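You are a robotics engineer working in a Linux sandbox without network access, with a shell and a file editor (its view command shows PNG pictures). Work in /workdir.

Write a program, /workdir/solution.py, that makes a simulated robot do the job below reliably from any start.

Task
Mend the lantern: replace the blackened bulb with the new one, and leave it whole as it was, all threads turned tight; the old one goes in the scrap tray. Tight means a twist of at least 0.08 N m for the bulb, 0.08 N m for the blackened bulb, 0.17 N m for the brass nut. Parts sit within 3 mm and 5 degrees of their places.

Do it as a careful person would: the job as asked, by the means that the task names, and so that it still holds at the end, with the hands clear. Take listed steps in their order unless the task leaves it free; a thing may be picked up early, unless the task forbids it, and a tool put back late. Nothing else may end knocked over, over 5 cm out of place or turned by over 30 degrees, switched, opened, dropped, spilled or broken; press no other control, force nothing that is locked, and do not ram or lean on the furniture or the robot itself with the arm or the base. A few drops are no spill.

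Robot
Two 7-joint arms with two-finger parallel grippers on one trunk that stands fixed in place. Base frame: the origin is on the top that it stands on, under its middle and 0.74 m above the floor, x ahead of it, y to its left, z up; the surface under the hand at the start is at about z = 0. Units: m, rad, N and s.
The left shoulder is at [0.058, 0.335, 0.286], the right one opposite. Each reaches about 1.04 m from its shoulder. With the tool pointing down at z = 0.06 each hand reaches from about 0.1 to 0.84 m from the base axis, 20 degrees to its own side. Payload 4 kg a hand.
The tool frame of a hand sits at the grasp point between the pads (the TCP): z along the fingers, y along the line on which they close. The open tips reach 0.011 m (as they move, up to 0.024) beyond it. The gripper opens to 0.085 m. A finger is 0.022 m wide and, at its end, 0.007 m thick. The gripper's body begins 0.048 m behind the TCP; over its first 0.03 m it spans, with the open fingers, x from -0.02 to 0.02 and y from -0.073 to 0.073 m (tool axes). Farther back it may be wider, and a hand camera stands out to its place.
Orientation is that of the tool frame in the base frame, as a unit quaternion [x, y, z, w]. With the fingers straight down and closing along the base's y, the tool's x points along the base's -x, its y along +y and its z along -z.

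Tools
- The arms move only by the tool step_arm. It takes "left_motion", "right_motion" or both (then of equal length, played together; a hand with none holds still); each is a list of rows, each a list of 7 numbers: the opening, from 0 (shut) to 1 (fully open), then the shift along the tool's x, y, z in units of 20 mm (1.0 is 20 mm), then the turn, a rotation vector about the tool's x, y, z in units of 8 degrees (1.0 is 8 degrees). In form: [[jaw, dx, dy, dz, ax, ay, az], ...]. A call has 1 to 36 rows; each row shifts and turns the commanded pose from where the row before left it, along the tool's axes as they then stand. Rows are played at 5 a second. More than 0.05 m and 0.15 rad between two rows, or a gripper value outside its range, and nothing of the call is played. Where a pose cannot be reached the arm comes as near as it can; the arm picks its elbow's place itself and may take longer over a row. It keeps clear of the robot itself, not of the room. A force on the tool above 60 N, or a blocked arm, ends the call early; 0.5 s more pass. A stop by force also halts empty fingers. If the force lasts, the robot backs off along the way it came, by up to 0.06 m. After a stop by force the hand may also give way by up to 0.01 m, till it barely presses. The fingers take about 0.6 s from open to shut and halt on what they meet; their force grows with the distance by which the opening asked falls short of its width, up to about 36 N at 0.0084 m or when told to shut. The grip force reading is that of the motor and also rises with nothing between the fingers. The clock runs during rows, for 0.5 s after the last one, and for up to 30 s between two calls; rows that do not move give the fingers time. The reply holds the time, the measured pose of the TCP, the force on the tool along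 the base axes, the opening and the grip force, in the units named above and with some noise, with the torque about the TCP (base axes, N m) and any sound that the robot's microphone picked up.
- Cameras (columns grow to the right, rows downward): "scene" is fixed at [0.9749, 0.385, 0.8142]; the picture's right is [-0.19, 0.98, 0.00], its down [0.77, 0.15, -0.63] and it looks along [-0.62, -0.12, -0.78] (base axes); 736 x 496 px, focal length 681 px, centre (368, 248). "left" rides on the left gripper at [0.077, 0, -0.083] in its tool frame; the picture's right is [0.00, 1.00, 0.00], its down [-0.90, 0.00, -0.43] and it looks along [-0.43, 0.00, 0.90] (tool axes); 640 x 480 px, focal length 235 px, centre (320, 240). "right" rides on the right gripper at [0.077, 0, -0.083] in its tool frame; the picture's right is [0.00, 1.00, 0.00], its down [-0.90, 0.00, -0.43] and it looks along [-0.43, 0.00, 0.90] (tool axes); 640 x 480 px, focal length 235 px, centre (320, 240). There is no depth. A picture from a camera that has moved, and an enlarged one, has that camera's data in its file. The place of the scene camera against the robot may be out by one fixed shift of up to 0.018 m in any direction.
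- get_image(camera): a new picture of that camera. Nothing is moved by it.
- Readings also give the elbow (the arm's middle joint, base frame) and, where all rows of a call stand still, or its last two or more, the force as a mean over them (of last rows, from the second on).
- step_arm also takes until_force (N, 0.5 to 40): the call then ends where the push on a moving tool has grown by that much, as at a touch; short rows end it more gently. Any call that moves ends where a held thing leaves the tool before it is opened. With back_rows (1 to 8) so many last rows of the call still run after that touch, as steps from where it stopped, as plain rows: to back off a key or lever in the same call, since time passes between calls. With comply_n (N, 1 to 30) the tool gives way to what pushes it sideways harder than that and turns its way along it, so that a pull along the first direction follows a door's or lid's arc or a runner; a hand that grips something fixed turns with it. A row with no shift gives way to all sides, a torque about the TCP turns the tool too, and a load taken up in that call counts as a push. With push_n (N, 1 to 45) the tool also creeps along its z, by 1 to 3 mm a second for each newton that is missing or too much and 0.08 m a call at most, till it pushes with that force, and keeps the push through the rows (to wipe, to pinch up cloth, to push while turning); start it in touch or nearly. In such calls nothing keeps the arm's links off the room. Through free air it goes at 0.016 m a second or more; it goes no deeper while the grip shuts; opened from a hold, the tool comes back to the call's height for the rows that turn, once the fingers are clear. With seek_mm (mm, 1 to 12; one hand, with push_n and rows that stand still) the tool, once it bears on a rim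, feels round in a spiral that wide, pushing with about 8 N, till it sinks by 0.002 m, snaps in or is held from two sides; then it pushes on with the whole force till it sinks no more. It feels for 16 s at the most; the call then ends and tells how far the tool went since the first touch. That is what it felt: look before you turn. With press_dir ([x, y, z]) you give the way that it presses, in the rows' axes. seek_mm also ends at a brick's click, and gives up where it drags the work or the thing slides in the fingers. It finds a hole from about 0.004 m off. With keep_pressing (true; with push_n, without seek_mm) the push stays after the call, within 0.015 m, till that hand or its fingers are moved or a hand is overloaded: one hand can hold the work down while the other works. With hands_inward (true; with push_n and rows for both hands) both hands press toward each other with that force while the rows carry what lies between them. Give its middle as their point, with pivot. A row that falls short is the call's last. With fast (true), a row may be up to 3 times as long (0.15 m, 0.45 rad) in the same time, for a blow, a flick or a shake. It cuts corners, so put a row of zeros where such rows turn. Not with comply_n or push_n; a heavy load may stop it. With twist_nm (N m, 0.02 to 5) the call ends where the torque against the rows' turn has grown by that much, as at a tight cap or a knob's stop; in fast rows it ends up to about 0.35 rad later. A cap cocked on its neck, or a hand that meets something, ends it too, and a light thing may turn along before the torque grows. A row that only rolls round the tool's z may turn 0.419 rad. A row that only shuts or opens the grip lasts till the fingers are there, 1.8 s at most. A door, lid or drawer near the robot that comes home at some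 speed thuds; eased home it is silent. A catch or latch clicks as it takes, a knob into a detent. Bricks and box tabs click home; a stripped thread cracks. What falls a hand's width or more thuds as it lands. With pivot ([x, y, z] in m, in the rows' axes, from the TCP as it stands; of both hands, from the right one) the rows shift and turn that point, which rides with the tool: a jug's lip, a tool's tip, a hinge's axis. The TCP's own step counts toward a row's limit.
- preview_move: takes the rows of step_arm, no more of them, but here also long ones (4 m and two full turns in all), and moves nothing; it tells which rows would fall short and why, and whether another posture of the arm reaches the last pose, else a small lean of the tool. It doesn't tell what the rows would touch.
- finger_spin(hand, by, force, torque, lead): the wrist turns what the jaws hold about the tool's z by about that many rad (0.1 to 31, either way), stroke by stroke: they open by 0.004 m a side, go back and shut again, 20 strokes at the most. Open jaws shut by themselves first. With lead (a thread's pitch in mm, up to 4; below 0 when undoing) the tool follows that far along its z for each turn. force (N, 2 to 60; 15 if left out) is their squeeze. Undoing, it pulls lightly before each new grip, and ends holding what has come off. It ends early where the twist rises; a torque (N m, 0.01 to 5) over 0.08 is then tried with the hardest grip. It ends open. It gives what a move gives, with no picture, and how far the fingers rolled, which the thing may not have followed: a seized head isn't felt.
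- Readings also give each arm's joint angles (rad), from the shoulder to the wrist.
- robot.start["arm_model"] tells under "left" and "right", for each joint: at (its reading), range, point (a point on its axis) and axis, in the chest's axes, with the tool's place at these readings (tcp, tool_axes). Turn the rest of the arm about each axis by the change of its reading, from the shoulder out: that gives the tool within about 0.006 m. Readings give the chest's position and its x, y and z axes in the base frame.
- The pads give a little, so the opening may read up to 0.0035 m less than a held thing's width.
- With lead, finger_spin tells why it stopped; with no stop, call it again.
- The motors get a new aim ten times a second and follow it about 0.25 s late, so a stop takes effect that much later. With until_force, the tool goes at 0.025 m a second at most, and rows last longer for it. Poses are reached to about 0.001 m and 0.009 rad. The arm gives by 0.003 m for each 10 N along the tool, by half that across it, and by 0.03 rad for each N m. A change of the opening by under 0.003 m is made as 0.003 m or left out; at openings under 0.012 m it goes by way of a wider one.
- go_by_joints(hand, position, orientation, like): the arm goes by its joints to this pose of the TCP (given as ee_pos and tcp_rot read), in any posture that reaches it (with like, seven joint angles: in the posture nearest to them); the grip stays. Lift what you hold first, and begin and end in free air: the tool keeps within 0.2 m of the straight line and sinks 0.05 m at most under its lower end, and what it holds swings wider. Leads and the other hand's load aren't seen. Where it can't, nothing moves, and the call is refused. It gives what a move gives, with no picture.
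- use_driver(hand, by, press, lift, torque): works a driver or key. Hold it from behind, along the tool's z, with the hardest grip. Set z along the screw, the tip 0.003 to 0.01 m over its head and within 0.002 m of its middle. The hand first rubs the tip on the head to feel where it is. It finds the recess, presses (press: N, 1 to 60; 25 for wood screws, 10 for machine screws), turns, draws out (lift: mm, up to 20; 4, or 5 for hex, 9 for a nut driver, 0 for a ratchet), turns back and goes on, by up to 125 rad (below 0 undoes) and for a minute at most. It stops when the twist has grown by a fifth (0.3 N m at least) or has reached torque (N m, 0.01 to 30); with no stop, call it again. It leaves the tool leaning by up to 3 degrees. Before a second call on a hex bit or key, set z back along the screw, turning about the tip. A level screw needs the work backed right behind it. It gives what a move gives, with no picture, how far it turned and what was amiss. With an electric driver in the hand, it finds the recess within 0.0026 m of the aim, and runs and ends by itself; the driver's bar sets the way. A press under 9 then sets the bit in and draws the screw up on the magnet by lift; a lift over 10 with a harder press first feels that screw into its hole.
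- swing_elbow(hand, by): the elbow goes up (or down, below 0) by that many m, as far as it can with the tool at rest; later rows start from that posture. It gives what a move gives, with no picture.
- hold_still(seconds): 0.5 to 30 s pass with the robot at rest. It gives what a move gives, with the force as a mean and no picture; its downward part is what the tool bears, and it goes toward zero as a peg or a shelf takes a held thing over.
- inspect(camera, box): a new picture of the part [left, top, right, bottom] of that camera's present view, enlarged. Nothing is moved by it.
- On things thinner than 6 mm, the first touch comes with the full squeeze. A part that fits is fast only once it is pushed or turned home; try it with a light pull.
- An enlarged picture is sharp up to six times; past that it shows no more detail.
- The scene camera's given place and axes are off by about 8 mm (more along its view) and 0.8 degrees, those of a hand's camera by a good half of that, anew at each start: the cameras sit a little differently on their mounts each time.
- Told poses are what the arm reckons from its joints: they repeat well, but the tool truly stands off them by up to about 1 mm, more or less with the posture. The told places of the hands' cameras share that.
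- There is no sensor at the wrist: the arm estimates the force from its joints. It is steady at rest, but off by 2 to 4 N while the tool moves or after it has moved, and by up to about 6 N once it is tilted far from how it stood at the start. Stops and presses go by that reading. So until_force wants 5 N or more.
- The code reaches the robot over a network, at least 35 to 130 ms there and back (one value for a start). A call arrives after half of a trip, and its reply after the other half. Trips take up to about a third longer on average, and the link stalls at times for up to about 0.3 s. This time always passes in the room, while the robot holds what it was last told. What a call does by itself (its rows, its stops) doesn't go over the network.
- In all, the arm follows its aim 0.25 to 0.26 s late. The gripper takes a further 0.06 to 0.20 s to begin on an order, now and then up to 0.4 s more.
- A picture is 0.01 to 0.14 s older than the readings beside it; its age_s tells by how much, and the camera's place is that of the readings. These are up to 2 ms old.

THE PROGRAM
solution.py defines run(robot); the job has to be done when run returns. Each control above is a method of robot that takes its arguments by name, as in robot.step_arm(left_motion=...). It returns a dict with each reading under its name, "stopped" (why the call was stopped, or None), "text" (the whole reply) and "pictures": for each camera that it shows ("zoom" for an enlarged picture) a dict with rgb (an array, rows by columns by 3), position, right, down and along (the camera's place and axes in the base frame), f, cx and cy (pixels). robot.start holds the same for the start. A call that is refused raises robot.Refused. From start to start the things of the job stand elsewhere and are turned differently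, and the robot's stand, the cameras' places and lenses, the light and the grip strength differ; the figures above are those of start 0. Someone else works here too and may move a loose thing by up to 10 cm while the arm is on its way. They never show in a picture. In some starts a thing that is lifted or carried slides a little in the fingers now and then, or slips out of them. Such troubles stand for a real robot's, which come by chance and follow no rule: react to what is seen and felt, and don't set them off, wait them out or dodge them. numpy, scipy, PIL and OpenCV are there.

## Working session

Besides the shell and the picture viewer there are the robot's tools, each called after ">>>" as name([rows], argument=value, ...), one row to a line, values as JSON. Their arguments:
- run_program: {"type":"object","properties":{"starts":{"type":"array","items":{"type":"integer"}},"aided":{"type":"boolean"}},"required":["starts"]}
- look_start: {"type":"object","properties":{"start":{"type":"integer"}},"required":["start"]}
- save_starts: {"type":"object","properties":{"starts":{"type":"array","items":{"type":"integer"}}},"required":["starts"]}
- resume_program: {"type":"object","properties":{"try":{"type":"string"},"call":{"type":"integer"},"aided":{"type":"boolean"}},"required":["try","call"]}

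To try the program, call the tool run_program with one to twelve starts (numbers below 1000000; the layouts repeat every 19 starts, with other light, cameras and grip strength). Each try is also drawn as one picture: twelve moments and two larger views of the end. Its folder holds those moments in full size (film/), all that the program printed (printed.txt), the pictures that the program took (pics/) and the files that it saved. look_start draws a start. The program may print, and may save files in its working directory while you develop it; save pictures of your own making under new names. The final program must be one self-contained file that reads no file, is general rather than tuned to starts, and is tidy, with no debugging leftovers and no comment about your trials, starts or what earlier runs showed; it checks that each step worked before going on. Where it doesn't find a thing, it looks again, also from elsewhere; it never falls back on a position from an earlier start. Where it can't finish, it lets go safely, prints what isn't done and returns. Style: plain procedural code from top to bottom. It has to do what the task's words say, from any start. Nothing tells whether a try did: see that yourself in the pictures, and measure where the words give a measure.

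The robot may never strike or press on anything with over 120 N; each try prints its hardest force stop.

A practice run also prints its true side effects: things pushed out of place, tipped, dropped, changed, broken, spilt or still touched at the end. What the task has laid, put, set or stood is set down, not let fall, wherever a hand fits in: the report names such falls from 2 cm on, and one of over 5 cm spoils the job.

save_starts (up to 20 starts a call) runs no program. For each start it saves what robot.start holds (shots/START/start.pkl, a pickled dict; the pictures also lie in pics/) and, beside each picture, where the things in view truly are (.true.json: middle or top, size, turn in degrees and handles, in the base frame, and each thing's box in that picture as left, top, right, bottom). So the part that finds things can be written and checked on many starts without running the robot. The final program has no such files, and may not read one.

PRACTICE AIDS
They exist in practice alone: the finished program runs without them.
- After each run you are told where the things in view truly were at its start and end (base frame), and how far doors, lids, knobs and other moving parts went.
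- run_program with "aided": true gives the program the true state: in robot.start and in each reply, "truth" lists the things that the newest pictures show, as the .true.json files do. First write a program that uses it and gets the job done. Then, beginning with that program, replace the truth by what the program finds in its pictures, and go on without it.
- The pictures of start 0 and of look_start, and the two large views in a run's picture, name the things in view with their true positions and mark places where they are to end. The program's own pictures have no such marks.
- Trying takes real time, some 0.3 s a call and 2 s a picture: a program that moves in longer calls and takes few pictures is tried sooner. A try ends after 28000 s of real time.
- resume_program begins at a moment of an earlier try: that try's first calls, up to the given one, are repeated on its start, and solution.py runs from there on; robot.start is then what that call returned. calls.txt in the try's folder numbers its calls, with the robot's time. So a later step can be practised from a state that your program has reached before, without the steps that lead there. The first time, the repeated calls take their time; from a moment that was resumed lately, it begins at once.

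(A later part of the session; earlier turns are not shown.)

```bash
cd /workdir && cat src/00_sizes.py src/10_motion.py src/20_pictures.py
```

```text
"""Mend the lantern: nuts, cage and globe off, bulb exchanged, everything back and tight."""
import cv2
import numpy as np
from scipy import ndimage
from scipy.optimize import least_squares
from scipy.spatial.transform import Rotation

UP = np.array([0.0, 0.0, 1.0])
FULL_OPENING = 0.085
ROW_SHIFT, ROW_TURN = 0.02, np.radians(8)
UPPER_ARM, FOREARM, WRIST_TO_TOOL = 0.421, 0.314, 0.31
MAP_CELL, MAP_REACH, CLEARANCE = 0.004, 1.4, 0.035

# Sizes of the parts, and their heights over the table in the whole lantern.
DISH_RADIUS, DISH_TOP, DISH_FLOOR = 0.121, 0.068, 0.056
STUD_RADIUS, STUD_TOP = 0.066, 0.0665
NUT_RADIUS, NUT_TOP, NUT_THREAD, NUT_PITCH = 0.01237, 0.075, 0.0062, 0.001
TAB_THICKNESS, TAB_HOLE = 0.003, 0.0035
GLOBE_RADIUS, GLOBE_SHOULDER = 0.029, 0.076
BULB_RADIUS, BULB_LENGTH, BULB_GLASS, BULB_PITCH = 0.0165, 0.079, 0.053, 0.0036
GLASS_ALONG, GLASS_RADII = [-0.0265, -0.0183, 0.013, 0.0165, 0.0195, 0.0265], [0.0125, 0.0165, 0.0165, 0.0153, 0.013, 0.0045]
BULB_SEATED, BULB_LOOSE, SOCKET_TOP = 0.058, 0.070, 0.086
TRAY_TOP, TRAY_FLOOR, BLOCK_TOP = 0.03, 0.004, 0.026
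LEAFLET_LENGTH, LEAFLET_DEPTH, LEAFLET_RUN, LEAFLET_TOP = 0.42, 0.215, 0.153, 0.27

# The middle of the lantern as (radius, top) steps, by its topmost part; and a part on the table as (radius, top).
STAGES = {"socket": [(0.021, SOCKET_TOP)], "bulb": [(0.025, BULB_LOOSE + BULB_LENGTH)], "globe": [(GLOBE_RADIUS, 0.15)],
          "cage": [(0.045, 0.15), (0.03, 0.165), (0.013, 0.184)]}
ON_TABLE = {"bulb": (0.05, 2 * BULB_RADIUS), "globe": (0.045, 0.094), "cage": (0.08, 0.128)}

# How nuts and bulbs are held: the tool's lean, its distance from the part, and the jaws' openings.
NUT_LEAN, NUT_DEPTH, NUT_SWEEP = np.radians(15), 0.019, np.radians([10, 17, 42])
NUT_CLEAR, NUT_ROLL, NUT_GRIP, NUT_SQUEEZE = 0.032, 0.028, 0.018, 0.014
BULB_HOLD, BULB_CLEAR, BULB_GRIP, BULB_STROKE, TRAY_LEAN = 0.071, 0.046, 0.026, 2.2, np.radians(48)

# The two covers: the height and the width at which each is gripped, how far that lies beyond the tool's point,
# the openings that clear and hold it, half the size of its foot, and what it covers.
COVERS = {"cage": dict(height=0.1195, width=0.0215, depth=0.0175, clear=0.05, shut=0.012, foot=(0.045, 0.078), under="globe"),
          "globe": dict(height=0.064, width=0.058, depth=0.008, clear=0.08, shut=0.052, foot=(0.027, 0.027), under="bulb")}

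# The leans that take the hand nearer to its shoulder or farther from it than it gets upright.
LEANS = np.radians([0, 18, -18])
HAND_CAMERA = np.array([0.077, 0.0, -0.083])

state = {}


class Trouble(Exception):
    """A step did not work."""


class NoWay(Trouble):
    """The hand gets to none of the poses that would do."""


class Slipped(Trouble):
    """The fingers do not hold what they should."""


class Misfit(Slipped):
    """What the fingers hold does not go into its place."""


# ---------------------------------------------------------------- geometry

def unit(angle):
    return np.array([np.cos(angle), np.sin(angle), 0.0])


def heading_of(vector):
    return np.arctan2(vector[1], vector[0])


def wrap(angle):
    return (angle + np.pi) % (2 * np.pi) - np.pi


def at_height(point, z):
    return np.array([point[0], point[1], z])


def gap(a, b):
    return np.hypot(a[..., 0] - b[..., 0], a[..., 1] - b[..., 1])


def turned(vector):
    return Rotation.from_rotvec(vector).as_matrix()


def turn_of(matrix):
    return Rotation.from_matrix(matrix).as_rotvec()


def attitude(heading, lean=0.0):
    """Fingers down, the camera away from heading, the wrist leaning toward it."""
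    return turned(heading * UP) @ np.diag([-1.0, 1.0, -1.0]) @ turned([0.0, lean, 0.0])


def heading_and_swing(axes):
    pivot = np.cross(-UP, axes[:, 2])
    sine = np.linalg.norm(pivot)
    swing = pivot / max(sine, 1e-9) * np.arctan2(sine, -axes[2, 2])
    return heading_of((turned(-swing) @ axes)[:, 1]) - np.pi / 2, swing


def circle(middle, radius, count=24):
    return np.array([middle + radius * unit(2 * np.pi * i / count) for i in range(count)])


def lattice(low, high):
    sides = [np.linspace(a, b, 2 + int((b - a) / 0.012)) for a, b in zip(low, high)]
    return np.stack(np.meshgrid(*sides), -1).reshape(-1, 3)


def disc(radius, cell, size=None):
    steps = np.arange(-round((size or radius) / cell), round((size or radius) / cell) + 1) * cell
    return (np.hypot(*np.meshgrid(steps, steps)) <= radius).astype(np.float32)


# ---------------------------------------------------------------- moving

def command(control, **arguments):
    reply = getattr(state["robot"], control)(**arguments)
    state["now"].update(reply)
    return reply


def reading(hand, name):
    return np.array(state["now"][f"{hand}_{name}"])


def pose(hand):
    return reading(hand, "ee_pos"), Rotation.from_quat(reading(hand, "tcp_rot")).as_matrix()


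def facing(hand):
    return heading_and_swing(pose(hand)[1])[0]


def lean_of(hand):
    return np.arcsin(pose(hand)[1][2, 0])


def shoulder(hand):
    points = state["robot"].start["arm_model"][hand]["point"]
    return at_height(points[0], points[1][2]) + state["now"]["chest position"]


def rows_along(start, path, longest, widest=0.147):
    """Rows through (place, axes, opening) points, in whole steps of 0.1 mm and 1 mrad."""
    place, axes = start
    rows = []
    for goal, goal_axes, opening in path:
        count = max(np.linalg.norm(goal - place) / longest, np.linalg.norm(turn_of(axes.T @ goal_axes)) / widest)
        for left in range(max(1, int(np.ceil(count))), 0, -1):
            shift = np.round(axes.T @ (goal - place) / left, 4)
            turn = np.round(turn_of(axes.T @ goal_axes) / left, 3)
            place, axes = place + axes @ shift, axes @ turned(turn)
            rows.append([float(x) for x in (opening / FULL_OPENING, *shift / ROW_SHIFT, *turn / ROW_TURN)])
    return rows


def follow(hand, path, start=None, longest=0.04, **options):
    """Play a path; true if it ended at the touch or twist that was asked for."""
    rows = rows_along(start or pose(hand), path, longest)
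    state["opening"][hand] = path[-1][2]
    for first in range(0, len(rows), 36):
        reply = command("step_arm", **{f"{hand}_motion": rows[first:first + 36]}, **options)
        why = reply["stopped"] or ""
        if "left the tool" in why:
            raise Slipped(f"the {hand} hand lost what it held")
        if "out of reach" in reply["text"]:
            raise Trouble(f"the {hand} hand fell short of its path")
        if "asked" in why:
            return True
        if why:
            raise Trouble(why)
    return False


def move(hand, place, axes=None, opening=None, **options):
    axes = pose(hand)[1] if axes is None else axes
    return follow(hand, [(place, axes, state["opening"][hand] if opening is None else opening)], **options)


def rise(hand, by, **options):
    return move(hand, pose(hand)[0] + by * UP, **options)


def set_opening(hand, opening):
    move(hand, *pose(hand), opening)
    return float(reading(hand, "gripper_width"))


def in_reach(hand, poses):
    rows = rows_along(pose(hand), [(*each, state["opening"][hand]) for each in poses], longest=9, widest=9)
    return "every row is in reach" in state["robot"].preview_move(**{f"{hand}_motion": rows})["text"]


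def elbow_and_wrist(hand, place, axes):
    """Where these joints lie for a pose of the tool, with the elbow up."""
    wrist = place - WRIST_TO_TOOL * axes[:, 2]
    span = np.linalg.norm(wrist - shoulder(hand))
    out = (wrist - shoulder(hand)) / span
    up = (UP - out[2] * out) / np.sqrt(1 - out[2] ** 2)
    cosine = min(1.0, (UPPER_ARM ** 2 + span ** 2 - FOREARM ** 2) / (2 * UPPER_ARM * span))
    return shoulder(hand) + UPPER_ARM * (cosine * out + np.sqrt(1 - cosine ** 2) * up), wrist


def arm_spans(hand, place, axes):
    """Whether the wrist of this pose lies at a workable distance from the shoulder."""
    return 0.238 < np.linalg.norm(elbow_and_wrist(hand, place, axes)[1] - shoulder(hand)) < 0.728


def strain(hand, place, axes):
    """Over 1 where this pose needs the arm folded or stretched far, or the wrist nearly straight, bent or twisted far."""
    elbow, wrist = elbow_and_wrist(hand, place, axes)
    span, aside = np.linalg.norm(wrist - shoulder(hand)), unit(heading_of(wrist - shoulder(hand)) + np.pi / 2)
    forearm = (wrist - elbow) / np.linalg.norm(wrist - elbow)
    hinge = np.cross(forearm, axes[:, 2]) / np.linalg.norm(np.cross(forearm, axes[:, 2]))
    bend, roll, twist = np.arccos(np.clip([forearm @ axes[:, 2], hinge @ aside, -hinge @ axes[:, 1]], -1, 1))
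    return max(span / 0.69, 0.26 / span, abs(bend - 1.1) / 0.85, roll / 1.8, twist / 1.8)


def easy_headings(hand, place, count):
    """Headings all round, those that twist the wrist least at this place first."""
    turns = sorted((wrap(2 * np.pi * i / count) for i in range(count)), key=abs)
    return [heading_of(shoulder(hand) - place) + turn for turn in turns]


def upright_poses(hand, place):
    return [(place, attitude(heading)) for heading in easy_headings(hand, place, 4)]


def within_reach(hand, place):
    """The nearest place at the same height that the hand reaches with its fingers down."""
    away, up = at_height(place - shoulder(hand), 0.0), place[2] + WRIST_TO_TOOL - shoulder(hand)[2]
    distance = np.linalg.norm(away)
    return place + away * (np.clip(distance, 0.19, np.sqrt(0.71 ** 2 - up ** 2)) / distance - 1)


def straighten(hand):
    """Bring the arm back into its plain posture, high over the table."""
    place, axes = pose(hand)
    way_up = [(place + 0.06 * UP, axes), (within_reach(hand, at_height(place, 0.36)), axes)]
    if place[2] < 0.3:
        if not in_reach(hand, way_up):
            return
        follow(hand, [(*each, state["opening"][hand]) for each in way_up])
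    bearing, sense = heading_of(state.get("lantern", place) - shoulder(hand)), 1 if hand == "right" else -1
    for distance in (0.42, 0.55, 0.3):
        for turn in (0.0, 1.5, -1.5):
            try:
                command("go_by_joints", hand=hand, like=[sense * bearing, 0.3, 0.0, 1.6, 0.0, 1.2, sense * turn],
                        position=list(at_height(shoulder(hand) + distance * unit(bearing), 0.36)),
                        orientation=list(Rotation.from_matrix(attitude(bearing + np.pi + turn)).as_quat()))
                return
            except state["robot"].Refused:
                continue


def keep_elbow_up(hand):
    if reading(hand, "elbow")[2] < elbow_and_wrist(hand, *pose(hand))[0][2] - 0.03:
        command("swing_elbow", hand=hand, by=0.3)


def mind_posture(hand):
    """Keep the elbow up, and the shoulder and the wrist from staying turned over."""
    keep_elbow_up(hand)
    joints = reading(hand, "joint angles")
    if abs(joints[2]) > 1.5 or abs(joints[4]) > 2.2 or joints[5] < 0:
        straighten(hand)


# ---------------------------------------------------------------- keeping clear

def tip_reach(opening):
    return np.sqrt(0.0572 ** 2 - (opening / 2 - 0.0057) ** 2) - 0.0335


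def hand_points(opening):
    """Points that fill the fingers, their links, the camera and the wrist, in the tool's frame."""
    tip, pad = tip_reach(opening), opening / 2
    half = np.vstack([lattice(*box) for box in (
        ((-0.011, pad, tip - 0.01), (0.011, pad + 0.008, tip)),
        ((-0.011, pad, tip - 0.044), (0.011, pad + 0.013, tip - 0.01)),
        ((-0.0135, 0, -0.04), (0.0135, pad + 0.031, tip - 0.044)),
        ((-0.0195, 0, -0.09), (0.0195, 0.06 + 0.155 * opening, -0.04)),
        ((-0.053, 0, -0.122), (0.098, 0.015, -0.084)),
        ((-0.0375, 0, -0.14), (0.0375, 0.0375, -0.103)),
        ((-0.05, 0, -0.36), (0.075, 0.05, -0.138)))])
    return np.vstack([half, half * [1, -1, 1]])


def map_cells(points):
    return np.round((np.asarray(points)[:, :2] + MAP_REACH) / MAP_CELL).astype(np.int32)


def height_map(margin, without=()):
    """How high things stand over each cell of the table, each widened by the margin."""
    heights = np.zeros((round(2 * MAP_REACH / MAP_CELL),) * 2, np.float32)
    slabs = [slab for name, thing in state["things"].items() if name not in without for slab in thing]
    for outline, top in sorted(slabs, key=lambda slab: slab[1]):
        cv2.fillConvexPoly(heights, cv2.convexHull(map_cells(outline)), float(top))
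    return cv2.dilate(heights, disc(margin, MAP_CELL).astype(np.uint8))


def headroom(heights, hand, points, place, axes):
    """How far these points of the hand stay over everything, and the forearm too, wherever the elbow swings."""
    elbow, wrist = elbow_and_wrist(hand, place, axes)
    out = (wrist - shoulder(hand)) / np.linalg.norm(wrist - shoulder(hand))
    forearms = np.vstack([np.linspace(wrist, wrist + turned(swing * out) @ (elbow - wrist), 12) for swing in (-0.8, 0.0, 0.8)])
    spots = np.vstack([place + points @ axes.T, *(forearms[:, None] + circle(-0.055 * UP, 0.06, 6))])
    columns, rows = map_cells(spots).T
    return (spots[:, 2] - heights[rows, columns]).min()


def crossings(hand, start, goal):
    """Ways from one pose to another, in an arc about the shoulder: the wrist unwinding first, then round the other way."""
    (first, swing), (last, goal_swing) = heading_and_swing(start[1]), heading_and_swing(goal[1])
    (bearing, goal_bearing), ranges = zip(*((heading_of(p - shoulder(hand)), gap(p, shoulder(hand))) for p, _ in (start, goal)))
    sweep = wrap(goal_bearing - bearing)
    roll = reading(hand, "joint angles")[6] * (1 if hand == "right" else -1)
    best = wrap(last - goal_bearing - np.pi) - roll - wrap(first - bearing - np.pi - roll) + sweep
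    for spin in (best, best - np.copysign(2 * np.pi, best)):
        count = max(gap(start[0], goal[0]) / 0.035, abs(spin) / 0.28, np.linalg.norm(goal_swing - swing) / 0.14)
        yield [(at_height(shoulder(hand) + np.interp(s, (0, 1), ranges) * unit(bearing + s * sweep), np.interp(s, (0, 1), (start[0][2], goal[0][2]))),
                turned(swing + s * (goal_swing - swing)) @ attitude(first + s * spin))
               for s in np.linspace(0, 1, 2 + min(int(count), 28))]


def try_travel(hand, place, axes, then=()):
    """Go up, over everything and down to a pose, if that and the poses after it are in reach."""
    heights = height_map(0.012)
    points = np.vstack([hand_points(state["opening"][hand]), *state["load"][hand]])
    for way in crossings(hand, pose(hand), (place, axes)):
        least = ndimage.maximum_filter1d([p[2] + CLEARANCE - headroom(heights, hand, points, p, a) for p, a in way], 3)
        least = np.minimum(np.maximum.accumulate(least), np.maximum.accumulate(least[::-1])[::-1])
        way = [(at_height(p, max(p[2], z)), a) for (p, a), z in zip(way, least)]
        if least.max() < 0.5 and in_reach(hand, [*way, (place, axes), *then]):
            if way[0][0][2] > pose(hand)[0][2] + 0.002:
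                move(hand, *way[0])
            follow(hand, [(*each, state["opening"][hand]) for each in way[1:]])
            if way[-1][0][2] > place[2] + 0.002:
                move(hand, place, axes)
            return True
    return False


def travel_to_any(hand, poses, above=0.0):
    """Travel to a height above the first of these poses that can be reached, and return that pose."""
    poses = sorted((each for each in poses if arm_spans(hand, *each)), key=lambda each: round(max(1.0, strain(hand, *each)), 2))
    for ready in (mind_posture, straighten) if poses else ():
        ready(hand)
        for place, axes in poses[:40]:
            if try_travel(hand, place + above * UP, axes, [(place, axes)]):
                return place, axes
    raise NoWay(f"the {hand} hand finds no clear way")


def travel(hand, place, axes, above=0.0):
    travel_to_any(hand, [(place, axes)], above)


# ---------------------------------------------------------------- pictures

def mounted(picture, mount):
    """A picture with its camera's place and axes, corrected by a shift and a turn of the mount."""
    axes = np.column_stack([picture["right"], picture["down"], picture["along"]])
    return dict(picture, place=picture["position"] + axes @ mount[:3], axes=axes @ turned(mount[3:]))


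def project(view, points):
    local = (np.asarray(points) - view["place"]) @ view["axes"]
    return view["f"] * local[..., :2] / np.maximum(local[..., 2:], 1e-4) + [view["cx"], view["cy"]]


def hand_camera(hand):
    """The hand's camera as it stands now, without a new picture."""
    start = state["robot"].start
    first, (place, axes) = mounted(start["pictures"][hand], state["mount"][hand]), pose(hand)
    since = axes @ Rotation.from_quat(start[f"{hand}_tcp_rot"]).as_matrix().T
    return dict(first, place=place + since @ (first["place"] - start[f"{hand}_ee_pos"]), axes=since @ first["axes"])


def look(hand, middle=None, reach=None):
    """A new picture from the hand, enlarged to what lies within reach of middle."""
    if middle is None:
        return mounted(command("get_image", camera=hand)["pictures"][hand], state["mount"][hand])
    camera = hand_camera(hand)
    size = np.array(camera["rgb"].shape[1::-1])
    pixels = project(camera, circle(middle, reach))
    half = size * np.clip((np.ptp(pixels, axis=0) / size).max(), 1 / 6, 1) / 2
    centre = np.clip((pixels.min(0) + pixels.max(0)) / 2, half, size - half)
    box = [int(round(x)) for x in (*(centre - half), *(centre + half))]
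    return mounted(command("inspect", camera=hand, box=box)["pictures"]["zoom"], state["mount"][hand])


def colours_at(view, points, blur=0.0):
    """Colours at a two-dimensional array of points; NaN outside the picture."""
    image = view["rgb"].astype(np.float32)
    if blur:
        image = cv2.GaussianBlur(image, (0, 0), blur)
    pixels = np.clip(project(view, points) - 0.5, -9, 9999).astype(np.float32)
    return cv2.remap(image, pixels[..., 0], pixels[..., 1], cv2.INTER_LINEAR, borderValue=(np.nan,) * 3)


def level_grid(middle, reach, z, cell):
    steps = np.arange(-round(reach / cell), round(reach / cell) + 1) * cell
    x, y = np.meshgrid(middle[0] + steps, middle[1] + steps)
    return np.stack([x, y, np.full_like(x, z)], -1)


def share(values, kernel):
    """For each cell, the mean of the values under the kernel."""
    return cv2.filter2D(values.astype(np.float32), -1, kernel / kernel.sum(), borderType=cv2.BORDER_CONSTANT)


def peaks(score, grid, least, apart, most):
    score, found = np.nan_to_num(score), []
    while len(found) < most and score.max() > least:
        found.append(grid.reshape(-1, 3)[score.argmax()])
        score[gap(grid, found[-1]) < apart] = -np.inf
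    return found


def patches(mask, grid, least):
    """The points of each connected patch of at least this area, the largest first."""
    labels, _ = ndimage.label(mask)
    areas = np.bincount(labels.ravel())[1:] * gap(grid[0, 0], grid[0, 1]) ** 2
    return [grid[labels == i + 1] for i in np.argsort(-areas) if areas[i] > least]


def brightness(colours):
    return colours.mean(-1)


def yellowness(colours):
    return colours[..., :2].mean(-1) - colours[..., 2]


def warmth(colours):
    return (colours[..., 0] - colours[..., 2]) / (brightness(colours) + 1e-3)


def is_brass(colours):
    red, green, blue = np.moveaxis(colours, -1, 0)
    return (blue < 0.62 * green) & (green > 0.62 * red) & (yellowness(colours) > 35)


def is_red(colours):
    return (colours[..., 0] > 1.7 * colours[..., 1]) & (colours[..., 0] > 0.25)


def against_table(view, grid, blur=0.0):
    """Colours on a grid, as multiples of the colour of the table round its middle."""
    colours = colours_at(view, grid, blur)
    near = colours[(gap(grid, grid.mean((0, 1))) < 0.35) & (np.abs(warmth(colours)) < 0.25)]
    if len(near) == 0:
        return colours * np.nan
    return colours / np.median(near[brightness(near) > 0.6 * np.percentile(brightness(near), 85)], axis=0)


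def fit_circle(view, middle, radius, feature, leeway, rays=72):
    """Fit a level circle at whose edge the feature falls: its middle, its radius and the share of the edge seen."""
    ways = circle(np.zeros(3), 1.0, rays)
    fit = np.array([middle[0], middle[1], radius])
    for span in (leeway, leeway / 2, leeway / 3):
        start = at_height(fit, middle[2])
        radii = fit[2] + np.linspace(-1.3, 1.3, 105) * span
        levels = feature(colours_at(view, start + radii[None, :, None] * ways[:, None], 1.0))
        fall = np.nan_to_num(-ndimage.gaussian_filter1d(levels, 0.00012 / (radii[1] - radii[0]), order=1))[:, 12:-12]
        sharp = fall.max(1) > max(1e-6, 0.3 * np.percentile(fall.max(1), 70))
        if sharp.sum() < rays / 4:
            return middle, radius, 0.0
        edge = (start + radii[12:-12][fall.argmax(1), None] * ways)[sharp]

        def misses(x):
            return np.append(gap(edge, x) - x[2], 0.3 * (x[2] - radius))

        for scale in (span / 3, 0.0002):
            fit = least_squares(misses, fit, loss="cauchy", f_scale=scale, x_scale=0.001).x
    return at_height(fit, middle[2]), fit[2], np.sum(np.abs(misses(fit)[:-1]) < 0.0005) / rays
```

```bash
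cd /workdir && cat src/30_finders.py src/50_common.py
```

```text
# ---------------------------------------------------------------- finding things in a picture

def dishes_in(views, middle, reach):
    """Places where these views together show a dark round dish with brass on it, the likeliest first."""
    cell = 0.005
    grid, score = level_grid(middle, reach, DISH_TOP, cell), 0.0
    rim = disc(0.112, cell) - disc(0.05, cell, 0.112)
    around = disc(0.17, cell) - disc(0.135, cell, 0.17)
    for view in views:
        colours = colours_at(view, grid)
        dark = brightness(colours) < 0.62 * np.percentile(brightness(view["rgb"]), 70)
        brass = share(is_brass(colours), disc(0.085, cell)) > 0.003
        score += np.maximum(0, share(dark, rim) - share(dark, around) + 0.2 * brass)
    return peaks(score, grid, 0.3, 0.1, 3)


def nuts_in(view, middle, reach):
    """Middle and radius of each nut's top face as it shows at the level of middle, the nearest first."""
    cell = 0.001
    grid = level_grid(middle, reach + 0.02, middle[2], cell)
    colours = colours_at(view, grid, 0.7)
    brass = is_brass(colours)
    if not brass.any():
        return []
    face = np.where(brass, np.minimum(1, yellowness(colours) / np.percentile(yellowness(colours)[brass], 40)), 0)
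    score = share(face, disc(0.012, cell) - disc(0.004, cell, 0.012)) - share(face, disc(0.02, cell) - disc(0.014, cell, 0.02))
    fits = [fit_circle(view, place, NUT_RADIUS, yellowness, 0.003) for place in peaks(score, grid, 0.4, 0.02, 4)]
    return sorted(((place, radius) for place, radius, seen in fits
                   if seen > 0.5 and abs(radius / NUT_RADIUS - 1) < 0.2 and gap(place, middle) < reach),
                  key=lambda fit: gap(fit[0], middle))


def solve_mount(sightings, nuts):
    """The camera's mount and the nuts' places that best explain where the nuts were sighted, and the misfit."""
    def misses(x):
        tops = [at_height(x[6 + 2 * i:], NUT_TOP) for i in (0, 1)]
        errors = [(project(mounted(picture, x[:6]), tops[i]) - pixel) / picture["f"]
                  * np.linalg.norm(tops[i] - picture["position"]) / 0.0004 for picture, i, pixel in sightings]
        return np.concatenate(errors + [x[:3] / 0.004, x[3:6] / 0.006, [(gap(*tops) - 2 * STUD_RADIUS) / 0.0002]])

    x = least_squares(misses, np.r_[np.zeros(6), nuts[0][:2], nuts[1][:2]], loss="soft_l1", f_scale=2, x_scale=0.001).x
    return x[:6], [at_height(x[6:], NUT_TOP), at_height(x[8:], NUT_TOP)], np.median(np.abs(misses(x))) * 0.0004


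def bare_table_in(view, grid):
    colours = against_table(view, grid, 1.0)
    level = brightness(colours)
    smooth = np.hypot(*np.gradient(level)) < 0.035
    return smooth & (level > 0.75) & (level < 1.4) & (np.abs(warmth(colours)) < 0.06) & (gap(grid, view["place"]) < 0.42)


def wooden_things_in(view, middle, reach):
    """Patches that show wood both at the table's level and at the height of the bulb's block."""
    grid = level_grid(middle, reach, 0.0, 0.002)
    wood = gap(grid, view["place"]) < 0.45
    for z in (0.002, BLOCK_TOP - 0.004):
        colours = against_table(view, grid + z * UP)
        wood &= (warmth(colours) > 0.3) & ~is_red(colours)
    return patches(cv2.morphologyEx(wood.astype(np.uint8), cv2.MORPH_OPEN, np.ones((5, 5))), grid, 0.001)


def tray_in(view, middle, reach):
    """The corners of the red tray's rim, if all of it shows."""
    grid = level_grid(middle, reach, TRAY_TOP, 0.002)
    for patch in patches(is_red(against_table(view, grid)), grid, 0.012):
        frame = cv2.minAreaRect(patch[:, :2].astype(np.float32))
        if np.abs(np.sort(frame[1]) - [0.12, 0.16]).max() < 0.02:
            return np.array([at_height(corner, TRAY_TOP) for corner in cv2.boxPoints(frame)], float)
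    return None


def holds_bulb(view, tray):
    """Whether something as large as a bulb hides the red floor of the tray with these corners."""
    steps = np.linspace(0.1, 0.9, 60)[:, None]
    colours = colours_at(view, tray[0] + steps[:, None] * (tray[1] - tray[0]) + steps * (tray[3] - tray[0]))
    return np.mean(colours[..., 0] < 1.4 * colours[..., 1]) > 0.05


def leaflet_in(views, lantern):
    """The leaning leaflet as a flight of slabs, from the edge that it stands on."""
    grid = level_grid(lantern, 0.45, 0.0, 0.003)
    paper = np.zeros(grid.shape[:2], np.uint8)
    for view in views:
        colours = against_table(view, grid, 0.7)
        tint = np.nan_to_num(warmth(colours))
        seen = (tint > 0.05) & (tint < 0.2) & (brightness(colours) > 0.9) & (gap(grid, lantern) < 0.45)
        paper |= cv2.morphologyEx(seen.astype(np.uint8), cv2.MORPH_OPEN, np.ones((3, 3)))
    for patch in patches(cv2.morphologyEx(paper, cv2.MORPH_CLOSE, np.ones((7, 7))), grid, 0.01)[:1]:
        hull = cv2.approxPolyDP(cv2.convexHull(patch[:, :2].astype(np.float32)), 0.006, True)[:, 0]
        corners = [at_height(corner, 0.0) for corner in hull]
        edges = [(a, b) for a, b in zip(corners, corners[1:] + corners[:1]) if np.cross(b - a, lantern - a)[2] < 0]
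        if edges:
            a, b = max(edges, key=lambda edge: gap(*edge))
            along = (b - a) / gap(a, b)
            spare, back = max(0.01, LEAFLET_LENGTH - gap(a, b)), np.cross(UP, along)
            return [([end + depth * back for end in (a - spare * along, b + spare * along)
                      for depth in (step * LEAFLET_RUN / 20, LEAFLET_DEPTH)], (step + 1) * LEAFLET_TOP / 20)
                    for step in range(20)]
    return []


def white_things_in(view, middle, reach):
    """Places where something white and as small as the bulb's glass lies, the likeliest first."""
    cell = 0.002
    grid = level_grid(middle, reach + 0.05, BULB_RADIUS, cell)
    white = np.nan_to_num(against_table(view, grid).min(-1), nan=1.0)
    score = share(white, disc(0.011, cell)) - np.maximum(1, share(np.maximum(white, 1), disc(0.046, cell) - disc(0.036, cell, 0.046)))
    return peaks(score * (gap(grid, middle) < reach), grid, 0.08, 0.05, 4)


def thread_in(view, glass, heading):
    """How strongly ribs of the bulb's pitch show beyond this end of its glass."""
    steps, sides = np.arange(0.031, 0.05, 0.0003), np.linspace(-0.008, 0.008, 9)[:, None, None] * unit(heading + np.pi / 2)
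    slopes = np.gradient(brightness(colours_at(view, glass + steps[:, None] * unit(heading) + sides, 1.0)), axis=1)
    return np.abs(np.nan_to_num(slopes) @ (np.hanning(len(steps)) * np.exp(2j * np.pi * steps / BULB_PITCH))).mean()


def bulb_in(view, middle):
    """The middle of the lying bulb's glass, by the best fit of its outline, and the heading from its base to its tip."""
    cell = 0.0005
    grid, local = level_grid(middle, 0.055, middle[2], cell), level_grid(np.zeros(3), 0.032, 0.0, cell)
    slopes = np.gradient(np.nan_to_num(brightness(against_table(view, grid, 1.0)), nan=1.0))
    edges = slopes / np.maximum(np.hypot(*slopes), 0.05)
    fits = []
    for heading in np.radians(np.arange(0, 360, 2)):
        radii = np.interp(local @ unit(heading), GLASS_ALONG, GLASS_RADII, left=0, right=0)
        outline = np.gradient(ndimage.gaussian_filter(1.0 * (np.abs(local @ unit(heading + np.pi / 2)) < radii), 0.8))
        score = sum(cv2.filter2D(edge, -1, part) for edge, part in zip(edges, outline)) / np.hypot(*outline).sum()
        score *= gap(grid, middle) < 0.022
        fits.append((score.max(), grid.reshape(-1, 3)[score.argmax()], heading))
    fits.sort(key=lambda fit: -fit[0])
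    for score, glass, heading in fits[:30]:
        if score > 0.35 and thread_in(view, glass, heading + np.pi) > 3 * thread_in(view, glass, heading):
            return glass, heading
    return None


def cage_in(view, middle, reach):
    """The middle of the cage's foot, at the level of middle, and the heading of its tabs."""
    cell = 0.0015
    grid = level_grid(middle, reach + 0.095, middle[2], cell)
    dark = brightness(against_table(view, grid)) < 0.6
    local = level_grid(np.zeros(3), 0.095, 0.0, cell)
    ring = share(dark, disc(0.044, cell, 0.095) - disc(0.037, cell, 0.095))
    best, found = 0.95, None
    for heading in np.radians(np.arange(0, 180, 4)):
        along, across = np.abs(local @ unit(heading)), np.abs(local @ unit(heading + np.pi / 2))
        tabs = (along > 0.045) & (along < 0.077) & (across < 0.009)
        beside = (along > 0.056) & (along < 0.09) & (across < 0.026) & ((across > 0.014) | (along > 0.082))
        score = (0.5 * ring + share(dark, 1.0 * tabs) - share(dark, 1.0 * beside)) * (gap(grid, middle) < reach)
        if score.max() > best:
            best, found = score.max(), (grid.reshape(-1, 3)[score.argmax()], heading)
    return found


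def tab_holes_in(view, middle, heading):
    """The holes of both tabs, seen against the table; their known distance gives their height."""
    holes = []
    for guess in (middle + side * STUD_RADIUS * unit(heading) for side in (1, -1)):
        grid = level_grid(guess, 0.009, middle[2], 0.0002)
        level = np.nan_to_num(brightness(colours_at(view, grid, 1.0)))
        near = level[gap(grid, guess) < 0.006]
        light = level > (np.percentile(near, 25) + np.percentile(near, 93)) / 2
        spots = [patch.mean(0) for patch in patches(light, grid, 0.000012) if np.ptp(patch, axis=0).max() < 2.6 * TAB_HOLE]
        if not spots:
            return None
        holes.append(min(spots, key=lambda spot: gap(spot, guess)))
    return [view["place"] + (hole - view["place"]) * 2 * STUD_RADIUS / gap(*holes) for hole in holes]


def cage_wires():
    """Points on the cage's rings, bars, tabs and knob, from the middle of its foot; x runs along the tabs."""
    rings = [circle(z * UP, 0.0395, 12) for z in (0.0015, 0.034, 0.073)]
    bars = [circle(z * UP, radius, 8)[1::2] for radius, z in ((0.04, 0.017), (0.04, 0.054), (0.04, 0.085), (0.026, 0.098))]
    tabs = [(x, y, 0.0015) for x in (-0.075, -0.055, 0.055, 0.075) for y in (-0.008, 0.008)]
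    return np.vstack([*rings, *bars, tabs, circle(0.11 * UP, 0.009, 4), circle(0.125 * UP, 0.009, 4)])


def distances_from_dark(view, lantern):
    """How many pixels each one lies from something dark that is neither the hand nor the dish."""
    light = (view["rgb"].max(-1) > 0.55 * np.percentile(brightness(view["rgb"]), 75)).astype(np.uint8)
    light[round(view["cy"] + 0.14 * view["f"]):] = 1
    rim = project(view, circle(at_height(lantern, DISH_TOP), DISH_RADIUS + 0.01))
    return ndimage.distance_transform_edt(cv2.fillConvexPoly(light, np.clip(rim, -9999, 9999).astype(np.int32), 1))


def fallen_cage_in(views, middle, reach, lantern):
    """Foot, axes and misfit of the cage however it lies: its wires show dark in all views but one, and the air inside does not."""
    def poses_of(guesses):
        axes = (Rotation.from_rotvec(guesses[:, 3:] * [1, 1, 0]) * Rotation.from_rotvec(guesses[:, 3:] * UP)).as_matrix()
        feet = guesses[:, :3] - 0.06 * axes[:, :, 2]
        feet[:, 2] = np.abs(guesses[:, 2]) - (axes[:, 2] @ wires.T).min(1)
        return feet, axes

    def misfits(guesses):
        feet, axes = poses_of(guesses)
        points = feet[:, None] + np.vstack([wires, air]) @ axes.transpose(0, 2, 1)
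        far = np.array([ndimage.map_coordinates(distance, project(view, points).T[::-1] - 0.5, order=1, cval=99)
                        * (view["place"][2] - points.T[2]) / view["f"] for view, distance in zip(views, distances)])
        off_wires = np.sort(np.minimum(far[:, :len(wires)], 0.025).mean(1), axis=0)[:-1].mean(0)
        return off_wires + 0.3 * np.maximum(0.003 - far[:, len(wires):].max(0), 0).mean(0)

    wires, air = cage_wires(), np.vstack([circle(z * UP, 0.02, 6) for z in (0.02, 0.054)])
    distances = [distances_from_dark(view, lantern) for view in views]
    chance = np.random.default_rng(0)
    guesses = [*middle[:2], 0.015, 0, 0, 0] + [reach, reach, 0.015, 2.0, 2.0, np.pi / 2] * chance.uniform(-1, 1, (20000, 6))
    guesses = guesses[np.argsort(misfits(guesses))[:300]]
    scores = misfits(guesses)
    for step in np.geomspace(1.0, 0.02, 300):
        tries = guesses + step * chance.normal(size=guesses.shape) * [0.01, 0.01, 0.005, 0.25, 0.25, 0.4]
        new = misfits(tries)
        guesses, scores = np.where((new < scores)[:, None], tries, guesses), np.minimum(new, scores)
    feet, axes = poses_of(guesses)
    return feet[scores.argmin()], axes[scores.argmin()], scores.min()


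def globes_in(view, middle, reach):
    """Middles of faint round outlines as wide as the globe, at the level of middle, the likeliest first."""
    cell = 0.001
    grid = level_grid(middle, reach + 0.035, middle[2], cell)
    level = ndimage.gaussian_filter(np.nan_to_num(brightness(against_table(view, grid, 1.0)), nan=1.0), 0.8)
    slopes = np.gradient(level)
    rim = disc(GLOBE_RADIUS + 0.001, cell) - disc(GLOBE_RADIUS - 0.001, cell, GLOBE_RADIUS + 0.001)
    outward = (np.indices(rim.shape) - len(rim) // 2) * cell / GLOBE_RADIUS
    score = sum(cv2.filter2D(slope / np.maximum(np.hypot(*slopes), 0.008), -1, way * rim / rim.sum())
                for slope, way in zip(slopes, outward))
    return peaks(score * (gap(grid, middle) < reach), grid, 0.25, 0.03, 3)


# ---------------------------------------------------------------- holding and placing

def grip(hand, opening, width, load):
    """Shut on a thing of this width; load is the room it takes up, in the tool's frame."""
    if not -0.004 < set_opening(hand, opening) - width < 0.007:
        raise Slipped(f"the {hand} hand missed its grip")
    state["load"][hand] = [load]


def let_go(hand, opening):
    state["load"][hand] = []
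    set_opening(hand, opening)


def close_in(hand, place, axes):
    """Bring the open fingers down round a thing."""
    move(hand, at_height(place, pose(hand)[0][2]), axes)
    if move(hand, place, axes, until_force=8) and pose(hand)[0][2] > place[2] + 0.003:
        rise(hand, 0.03)
        raise Slipped(f"the {hand} hand came down on something")


def lift_off_table(hand):
    """Lift the held thing a little, and draw it out from under the dish's rim."""
    rise(hand, 0.028, longest=0.004)
    place, axes = pose(hand)
    under = DISH_RADIUS + 0.008 - gap(place + state["load"][hand][0] @ axes.T, state["lantern"]).min()
    if under > 0:
        move(hand, place + under * unit(heading_of(place - state["lantern"])), longest=0.01)


def feel_down(hand, depth):
    """Sink gently till something is touched; the tool's height there."""
    if not rise(hand, -depth, longest=0.002, until_force=6):
        raise Misfit(f"the {hand} hand felt nothing under it")
    return pose(hand)[0][2]


def move_exactly(hand, place, axes):
    for _ in range(3):
        if gap(pose(hand)[0], place) > 0.0003:
            move(hand, place, axes)


def lower_into(hand, place, axes, rim, spacing):
    """Lower the held thing, which may have slid down in the fingers, into its seat; while it lands on the rim, try round about.

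    The search goes widest along the pads, for that is the way in which a thing swings between them.
    """
    def land(offset):
        over = min(landings, default=place[2] + 0.008) + rim + 0.003
        rise(hand, over - pose(hand)[0][2], longest=0.005)
        move_exactly(hand, at_height(place + offset, over), axes)
        return feel_down(hand, over - place[2] + 0.012)

    if move(hand, place + (rim + 0.011) * UP, axes, until_force=8):
        raise Misfit("a part catches on the way to its seat")
    across = unit(heading_of(axes[:, 1]))
    steps = sorted(((a + b % 2 / 2, 0.87 * b) for a in range(-5, 5) for b in range(-2, 3)), key=lambda s: np.hypot(s[0], 2 * s[1]))
    offsets = [spacing * (a * np.cross(across, UP) + b * across) for a, b in steps[:13]]
    landings = []
    for offset in offsets:
        landings.append(land(offset))
        if landings[-1] < place[2] - 0.005:
            raise Misfit("a part has swung in the fingers")
        if min(landings) < place[2] + 0.45 * rim or np.ptp(landings) > 0.6 * rim:
            if landings[-1] < min(landings) + 0.3 * rim or land(offsets[np.argmin(landings)]) < min(landings) + 0.3 * rim:
                return
    raise Misfit("a part does not go into its seat")


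def with_retries(step, *arguments):
    """Do a step, and begin it anew each time that a grip fails."""
    for _ in range(8):
        try:
            return step(*arguments)
        except Slipped as slip:
            print(f"Trying again: {slip}.")
            command("hold_still", seconds=1.0)
    raise Trouble("a grip fails again and again")


def roomy(hand, poses, opening, without=(), margins=(0.02, 0.01, 0.004, 0.0)):
    """Those poses at which the hand touches nothing, the ones with most room first."""
    poses, points, found = list(poses), hand_points(opening), []
    for margin in margins:
        heights = height_map(margin, without)
        clear = [headroom(heights, hand, points, *each) > 0.002 for each in poses]
        found += [each for each, ok in zip(poses, clear) if ok]
        poses = [each for each, ok in zip(poses, clear) if not ok]
    return found


def look_from_above(hand, middle, z, reach=None):
    """Look with the camera as nearly straight over middle as the arm gets, and the tool at the height z."""
    attitudes = [attitude(heading, lean) for lean in LEANS[:2] for heading in easy_headings(hand, middle, 12)]
    poses = [(at_height(middle - axes @ HAND_CAMERA, z), axes) for axes in attitudes]
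    try:
        travel_to_any(hand, roomy(hand, poses, state["opening"][hand], margins=[0.012]))
    except NoWay:
        travel_to_any(hand, roomy(hand, upright_poses(hand, within_reach(hand, at_height(middle, z))), state["opening"][hand]))
    return look(hand, None if reach is None else middle, reach)


def places_to_try(hand, spot, guesses_in):
    """Where a thing was last, and then wherever something like it shows in wider looks."""
    yield spot
    ahead = unit(heading_of(spot - shoulder(hand)))
    for out, z, reach in ((0.05, 0.28, 0.14), (-0.04, 0.24, 0.14), (0.09, 0.34, 0.3)):
        yield from guesses_in(look_from_above(hand, spot + out * ahead, z, reach + 0.07), spot, reach)


def find(hand, name, spot, guesses_in, sight):
    """Where a loose thing is, as sighted from close over it."""
    for guess in places_to_try(hand, spot, guesses_in):
        try:
            for _ in range(3):
                before, guess = guess, sight(hand, guess)
                if gap(guess, before) < 0.008:
                    return guess
        except (NoWay, Slipped):
            continue
    raise Trouble(f"{name} is not to be seen")


def near_robot(points):
    """Which points lie by an arm's stand or under the hand that waits."""
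    stands = np.minimum(gap(points, shoulder("left")), gap(points, shoulder("right")))
    return (stands < 0.06) | (gap(points, waiting_place(state["helper"])) < 0.1)


def parking_spots(hand, radius):
    """Places with this much bare table round them and out of the way of the work, the best first."""
    grid, bare = state["table"]
    columns, rows = map_cells(grid.reshape(-1, 3)).T
    free = bare & ~near_robot(grid) & (height_map(0.008)[rows, columns] == 0).reshape(bare.shape)
    room, away = ndimage.distance_transform_edt(free) * MAP_CELL - radius, gap(grid, shoulder(hand))
    score = 1 + 5 * np.minimum(room, 0.035) + np.minimum(gap(grid, state["lantern"]), 0.28) - 0.5 * away
    for spot in state["spots"].values():
        score += np.minimum(gap(grid, spot), 0.2)
    return peaks(score * (room > 0) * (away > 0.3) * (away < 0.67), grid, 0, 0.04, 8)


def waiting_place(hand):
    """High up and drawn in, on the side where the hand began."""
    bearing = heading_of(state["robot"].start[f"{hand}_ee_pos"] - shoulder(hand))
    return at_height(shoulder(hand) + 0.32 * unit(bearing), 0.38)


def withdraw(hand):
    travel_to_any(hand, upright_poses(hand, waiting_place(hand)))


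def step_aside(hand):
    """Stretch the arm out low along the table, so that the other hand can work close by its shoulder."""
    turn = np.radians(-20 if hand == "right" else 20)
    bearings = [state["outward"] + each for each in (turn, 2 * turn, 0.0)]
    travel_to_any(hand, [(at_height(shoulder(hand) + 0.62 * unit(each), 0.22), attitude(each + np.pi)) for each in bearings])


def take_turn(hand):
    """Make this hand the one that works at the lantern."""
    if state["working"] != hand:
        (withdraw if hand == state["main"] else step_aside)(state["working"])
        state["working"] = hand


def lantern_stands(stage):
    state["stage"] = stage
    state["things"]["lantern"] = [(circle(state["lantern"], radius), top) for radius, top in STAGES[stage]]


def over_lantern(hand):
    return gap(pose(hand)[0], state["lantern"]) < 0.06


# ---------------------------------------------------------------- getting to know the table

def find_lantern():
    """Choose the hand that does most of the work and bring it over the lantern."""
    for hand in ("left", "right"):
        try_travel(hand, within_reach(hand, at_height(pose(hand)[0], 0.36)), pose(hand)[1])
    for _ in range(2):
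        withdraw("left")
        withdraw("right")
        scene = mounted(command("get_image", camera="scene")["pictures"]["scene"], np.zeros(6))
        for guess in dishes_in([scene, look("left"), look("right")], np.array([0.3, 0.0, 0.0]), 0.8):
            hand, other = sorted(("left", "right"), key=lambda each: gap(shoulder(each), guess))
            state.update(main=hand, working=hand, helper=other)
            withdraw(other)
            for turn in np.radians([150, 90, 210, 270]):
                axes = attitude(heading_of(guess - shoulder(hand)) + turn)
                if not try_travel(hand, within_reach(hand, at_height(guess, 0.35)), axes):
                    continue
                guess = (dishes_in([look(hand)], guess, 0.35) or [guess])[0]
                middle = at_height(guess, NUT_TOP)
                tops = [top for top, _ in nuts_in(look(hand, middle, 0.12), middle, 0.1)]
                if len(tops) == 2 and abs(gap(*tops) - 2 * STUD_RADIUS) < 0.012:
                    return note_lantern(tops)
    raise Trouble("the lantern is not to be seen")


def note_lantern(tops):
    state["tops"] = sorted(tops, key=np.linalg.norm)
    state["lantern"] = at_height(np.mean(tops, axis=0), 0.0)
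    state["outward"] = heading_of(state["tops"][1] - state["tops"][0])
    state["things"]["dish"] = [(circle(state["lantern"], DISH_RADIUS + 0.001), DISH_TOP),
                               (circle(state["lantern"], 0.088), NUT_TOP)]
    lantern_stands("cage")


def calibrate(hand):
    """Sight both nuts from several sides and heights to learn how the hand's camera sits."""
    middle, sightings = at_height(state["lantern"], NUT_TOP), []
    for z, turn in ((0.34, 90), (0.24, 90), (0.24, 180), (0.24, 270), (0.34, 270), (0.28, 225), (0.28, 135), (0.3, 45)):
        if len(sightings) < 9 and try_travel(hand, within_reach(hand, at_height(middle, z)), attitude(state["outward"] + np.radians(turn))):
            view = look(hand, middle, 0.1)
            for index, top in enumerate(state["tops"]):
                sightings += [(view, index, project(view, seen)) for seen, _ in nuts_in(view, top, 0.025)[:1]]
    if len(sightings) >= 6:
        state["mount"][hand], tops, misfit = solve_mount(sightings, state["tops"])
        if misfit < 0.0006:
            return tops
    raise Trouble(f"the {hand} camera does not see the nuts well enough")


def survey():
    """Map the bare table and what stands on it, looking from more places until tray and new bulb are found."""
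    hand, lantern, outward = state["main"], state["lantern"], state["outward"]
    views = []
    for out, aside, turn in ((0, 0, 270), (0, 0, 90), (0.33, 0, 90), (0.33, 0, 270), (0.2, -0.15, 180), (0.45, 0.1, 180)):
        place = within_reach(hand, at_height(lantern + out * unit(outward) + aside * unit(outward + np.pi / 2), 0.35))
        if try_travel(hand, place, attitude(outward + np.radians(turn))):
            views.append(look(hand))
        if len(views) >= 3 and note_table(views):
            return
    raise Trouble("the tray or the new bulb is not to be seen")


def note_table(views):
    """Note what these pictures show of the table; true if the tray and the new bulb are among it."""
    lantern = state["lantern"]
    grid = level_grid(lantern, 0.7, 0.0, MAP_CELL)
    bare = np.any([bare_table_in(view, grid) for view in views], axis=0)
    labels, _ = ndimage.label(~bare)
    state["table"] = grid, bare | (np.bincount(labels.ravel())[labels] * MAP_CELL ** 2 < 0.0004)
    state["things"]["leaflet"] = leaflet_in(views, lantern)
    state["things"]["wood"] = [(patch, BLOCK_TOP) for view in views for patch in wooden_things_in(view, lantern, 0.55)]
    trays = [tray for tray in (tray_in(view, lantern, 0.6) for view in views) if tray is not None]
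    whites = [spot for view in views[::-1] for spot in bulbs_in(view, lantern, 0.55)]
    if trays and whites:
        note_tray(trays[-1])
        note_spot("bulb", whites[0])
    return bool(trays and whites)


def note_tray(corners):
    state["tray"] = corners
    state["things"]["tray"] = [(corners[[i - 1, i]], TRAY_TOP) for i in range(4)]


def note_spot(name, spot):
    radius, top = ON_TABLE[name]
    state["spots"][name] = at_height(spot, 0.0)
    state["things"][name] = [(circle(spot, radius), top)]


def forget_spot(name):
    state["spots"].pop(name, None)
    state["things"].pop(name, None)


def on_open_table(spot):
    """Whether there is table about this spot, and neither the leaflet nor the robot on it."""
    grid, bare = state["table"]
    column, row = map_cells([spot])[0]
    covered = height_map(0.01, ["dish", "wood", "tray", *state["spots"]])[row, column] > 0
    return bare[gap(grid, spot) < 0.07].mean() > 0.1 and not covered and not near_robot(spot)


def bulbs_in(view, middle, reach):
    return filter(on_open_table, white_things_in(view, middle, reach))


def prepare():
    find_lantern()
    note_lantern(calibrate(state["main"]))
    survey()
    state["nuts"] = [plan_nut(top) for top in state["tops"]]
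```

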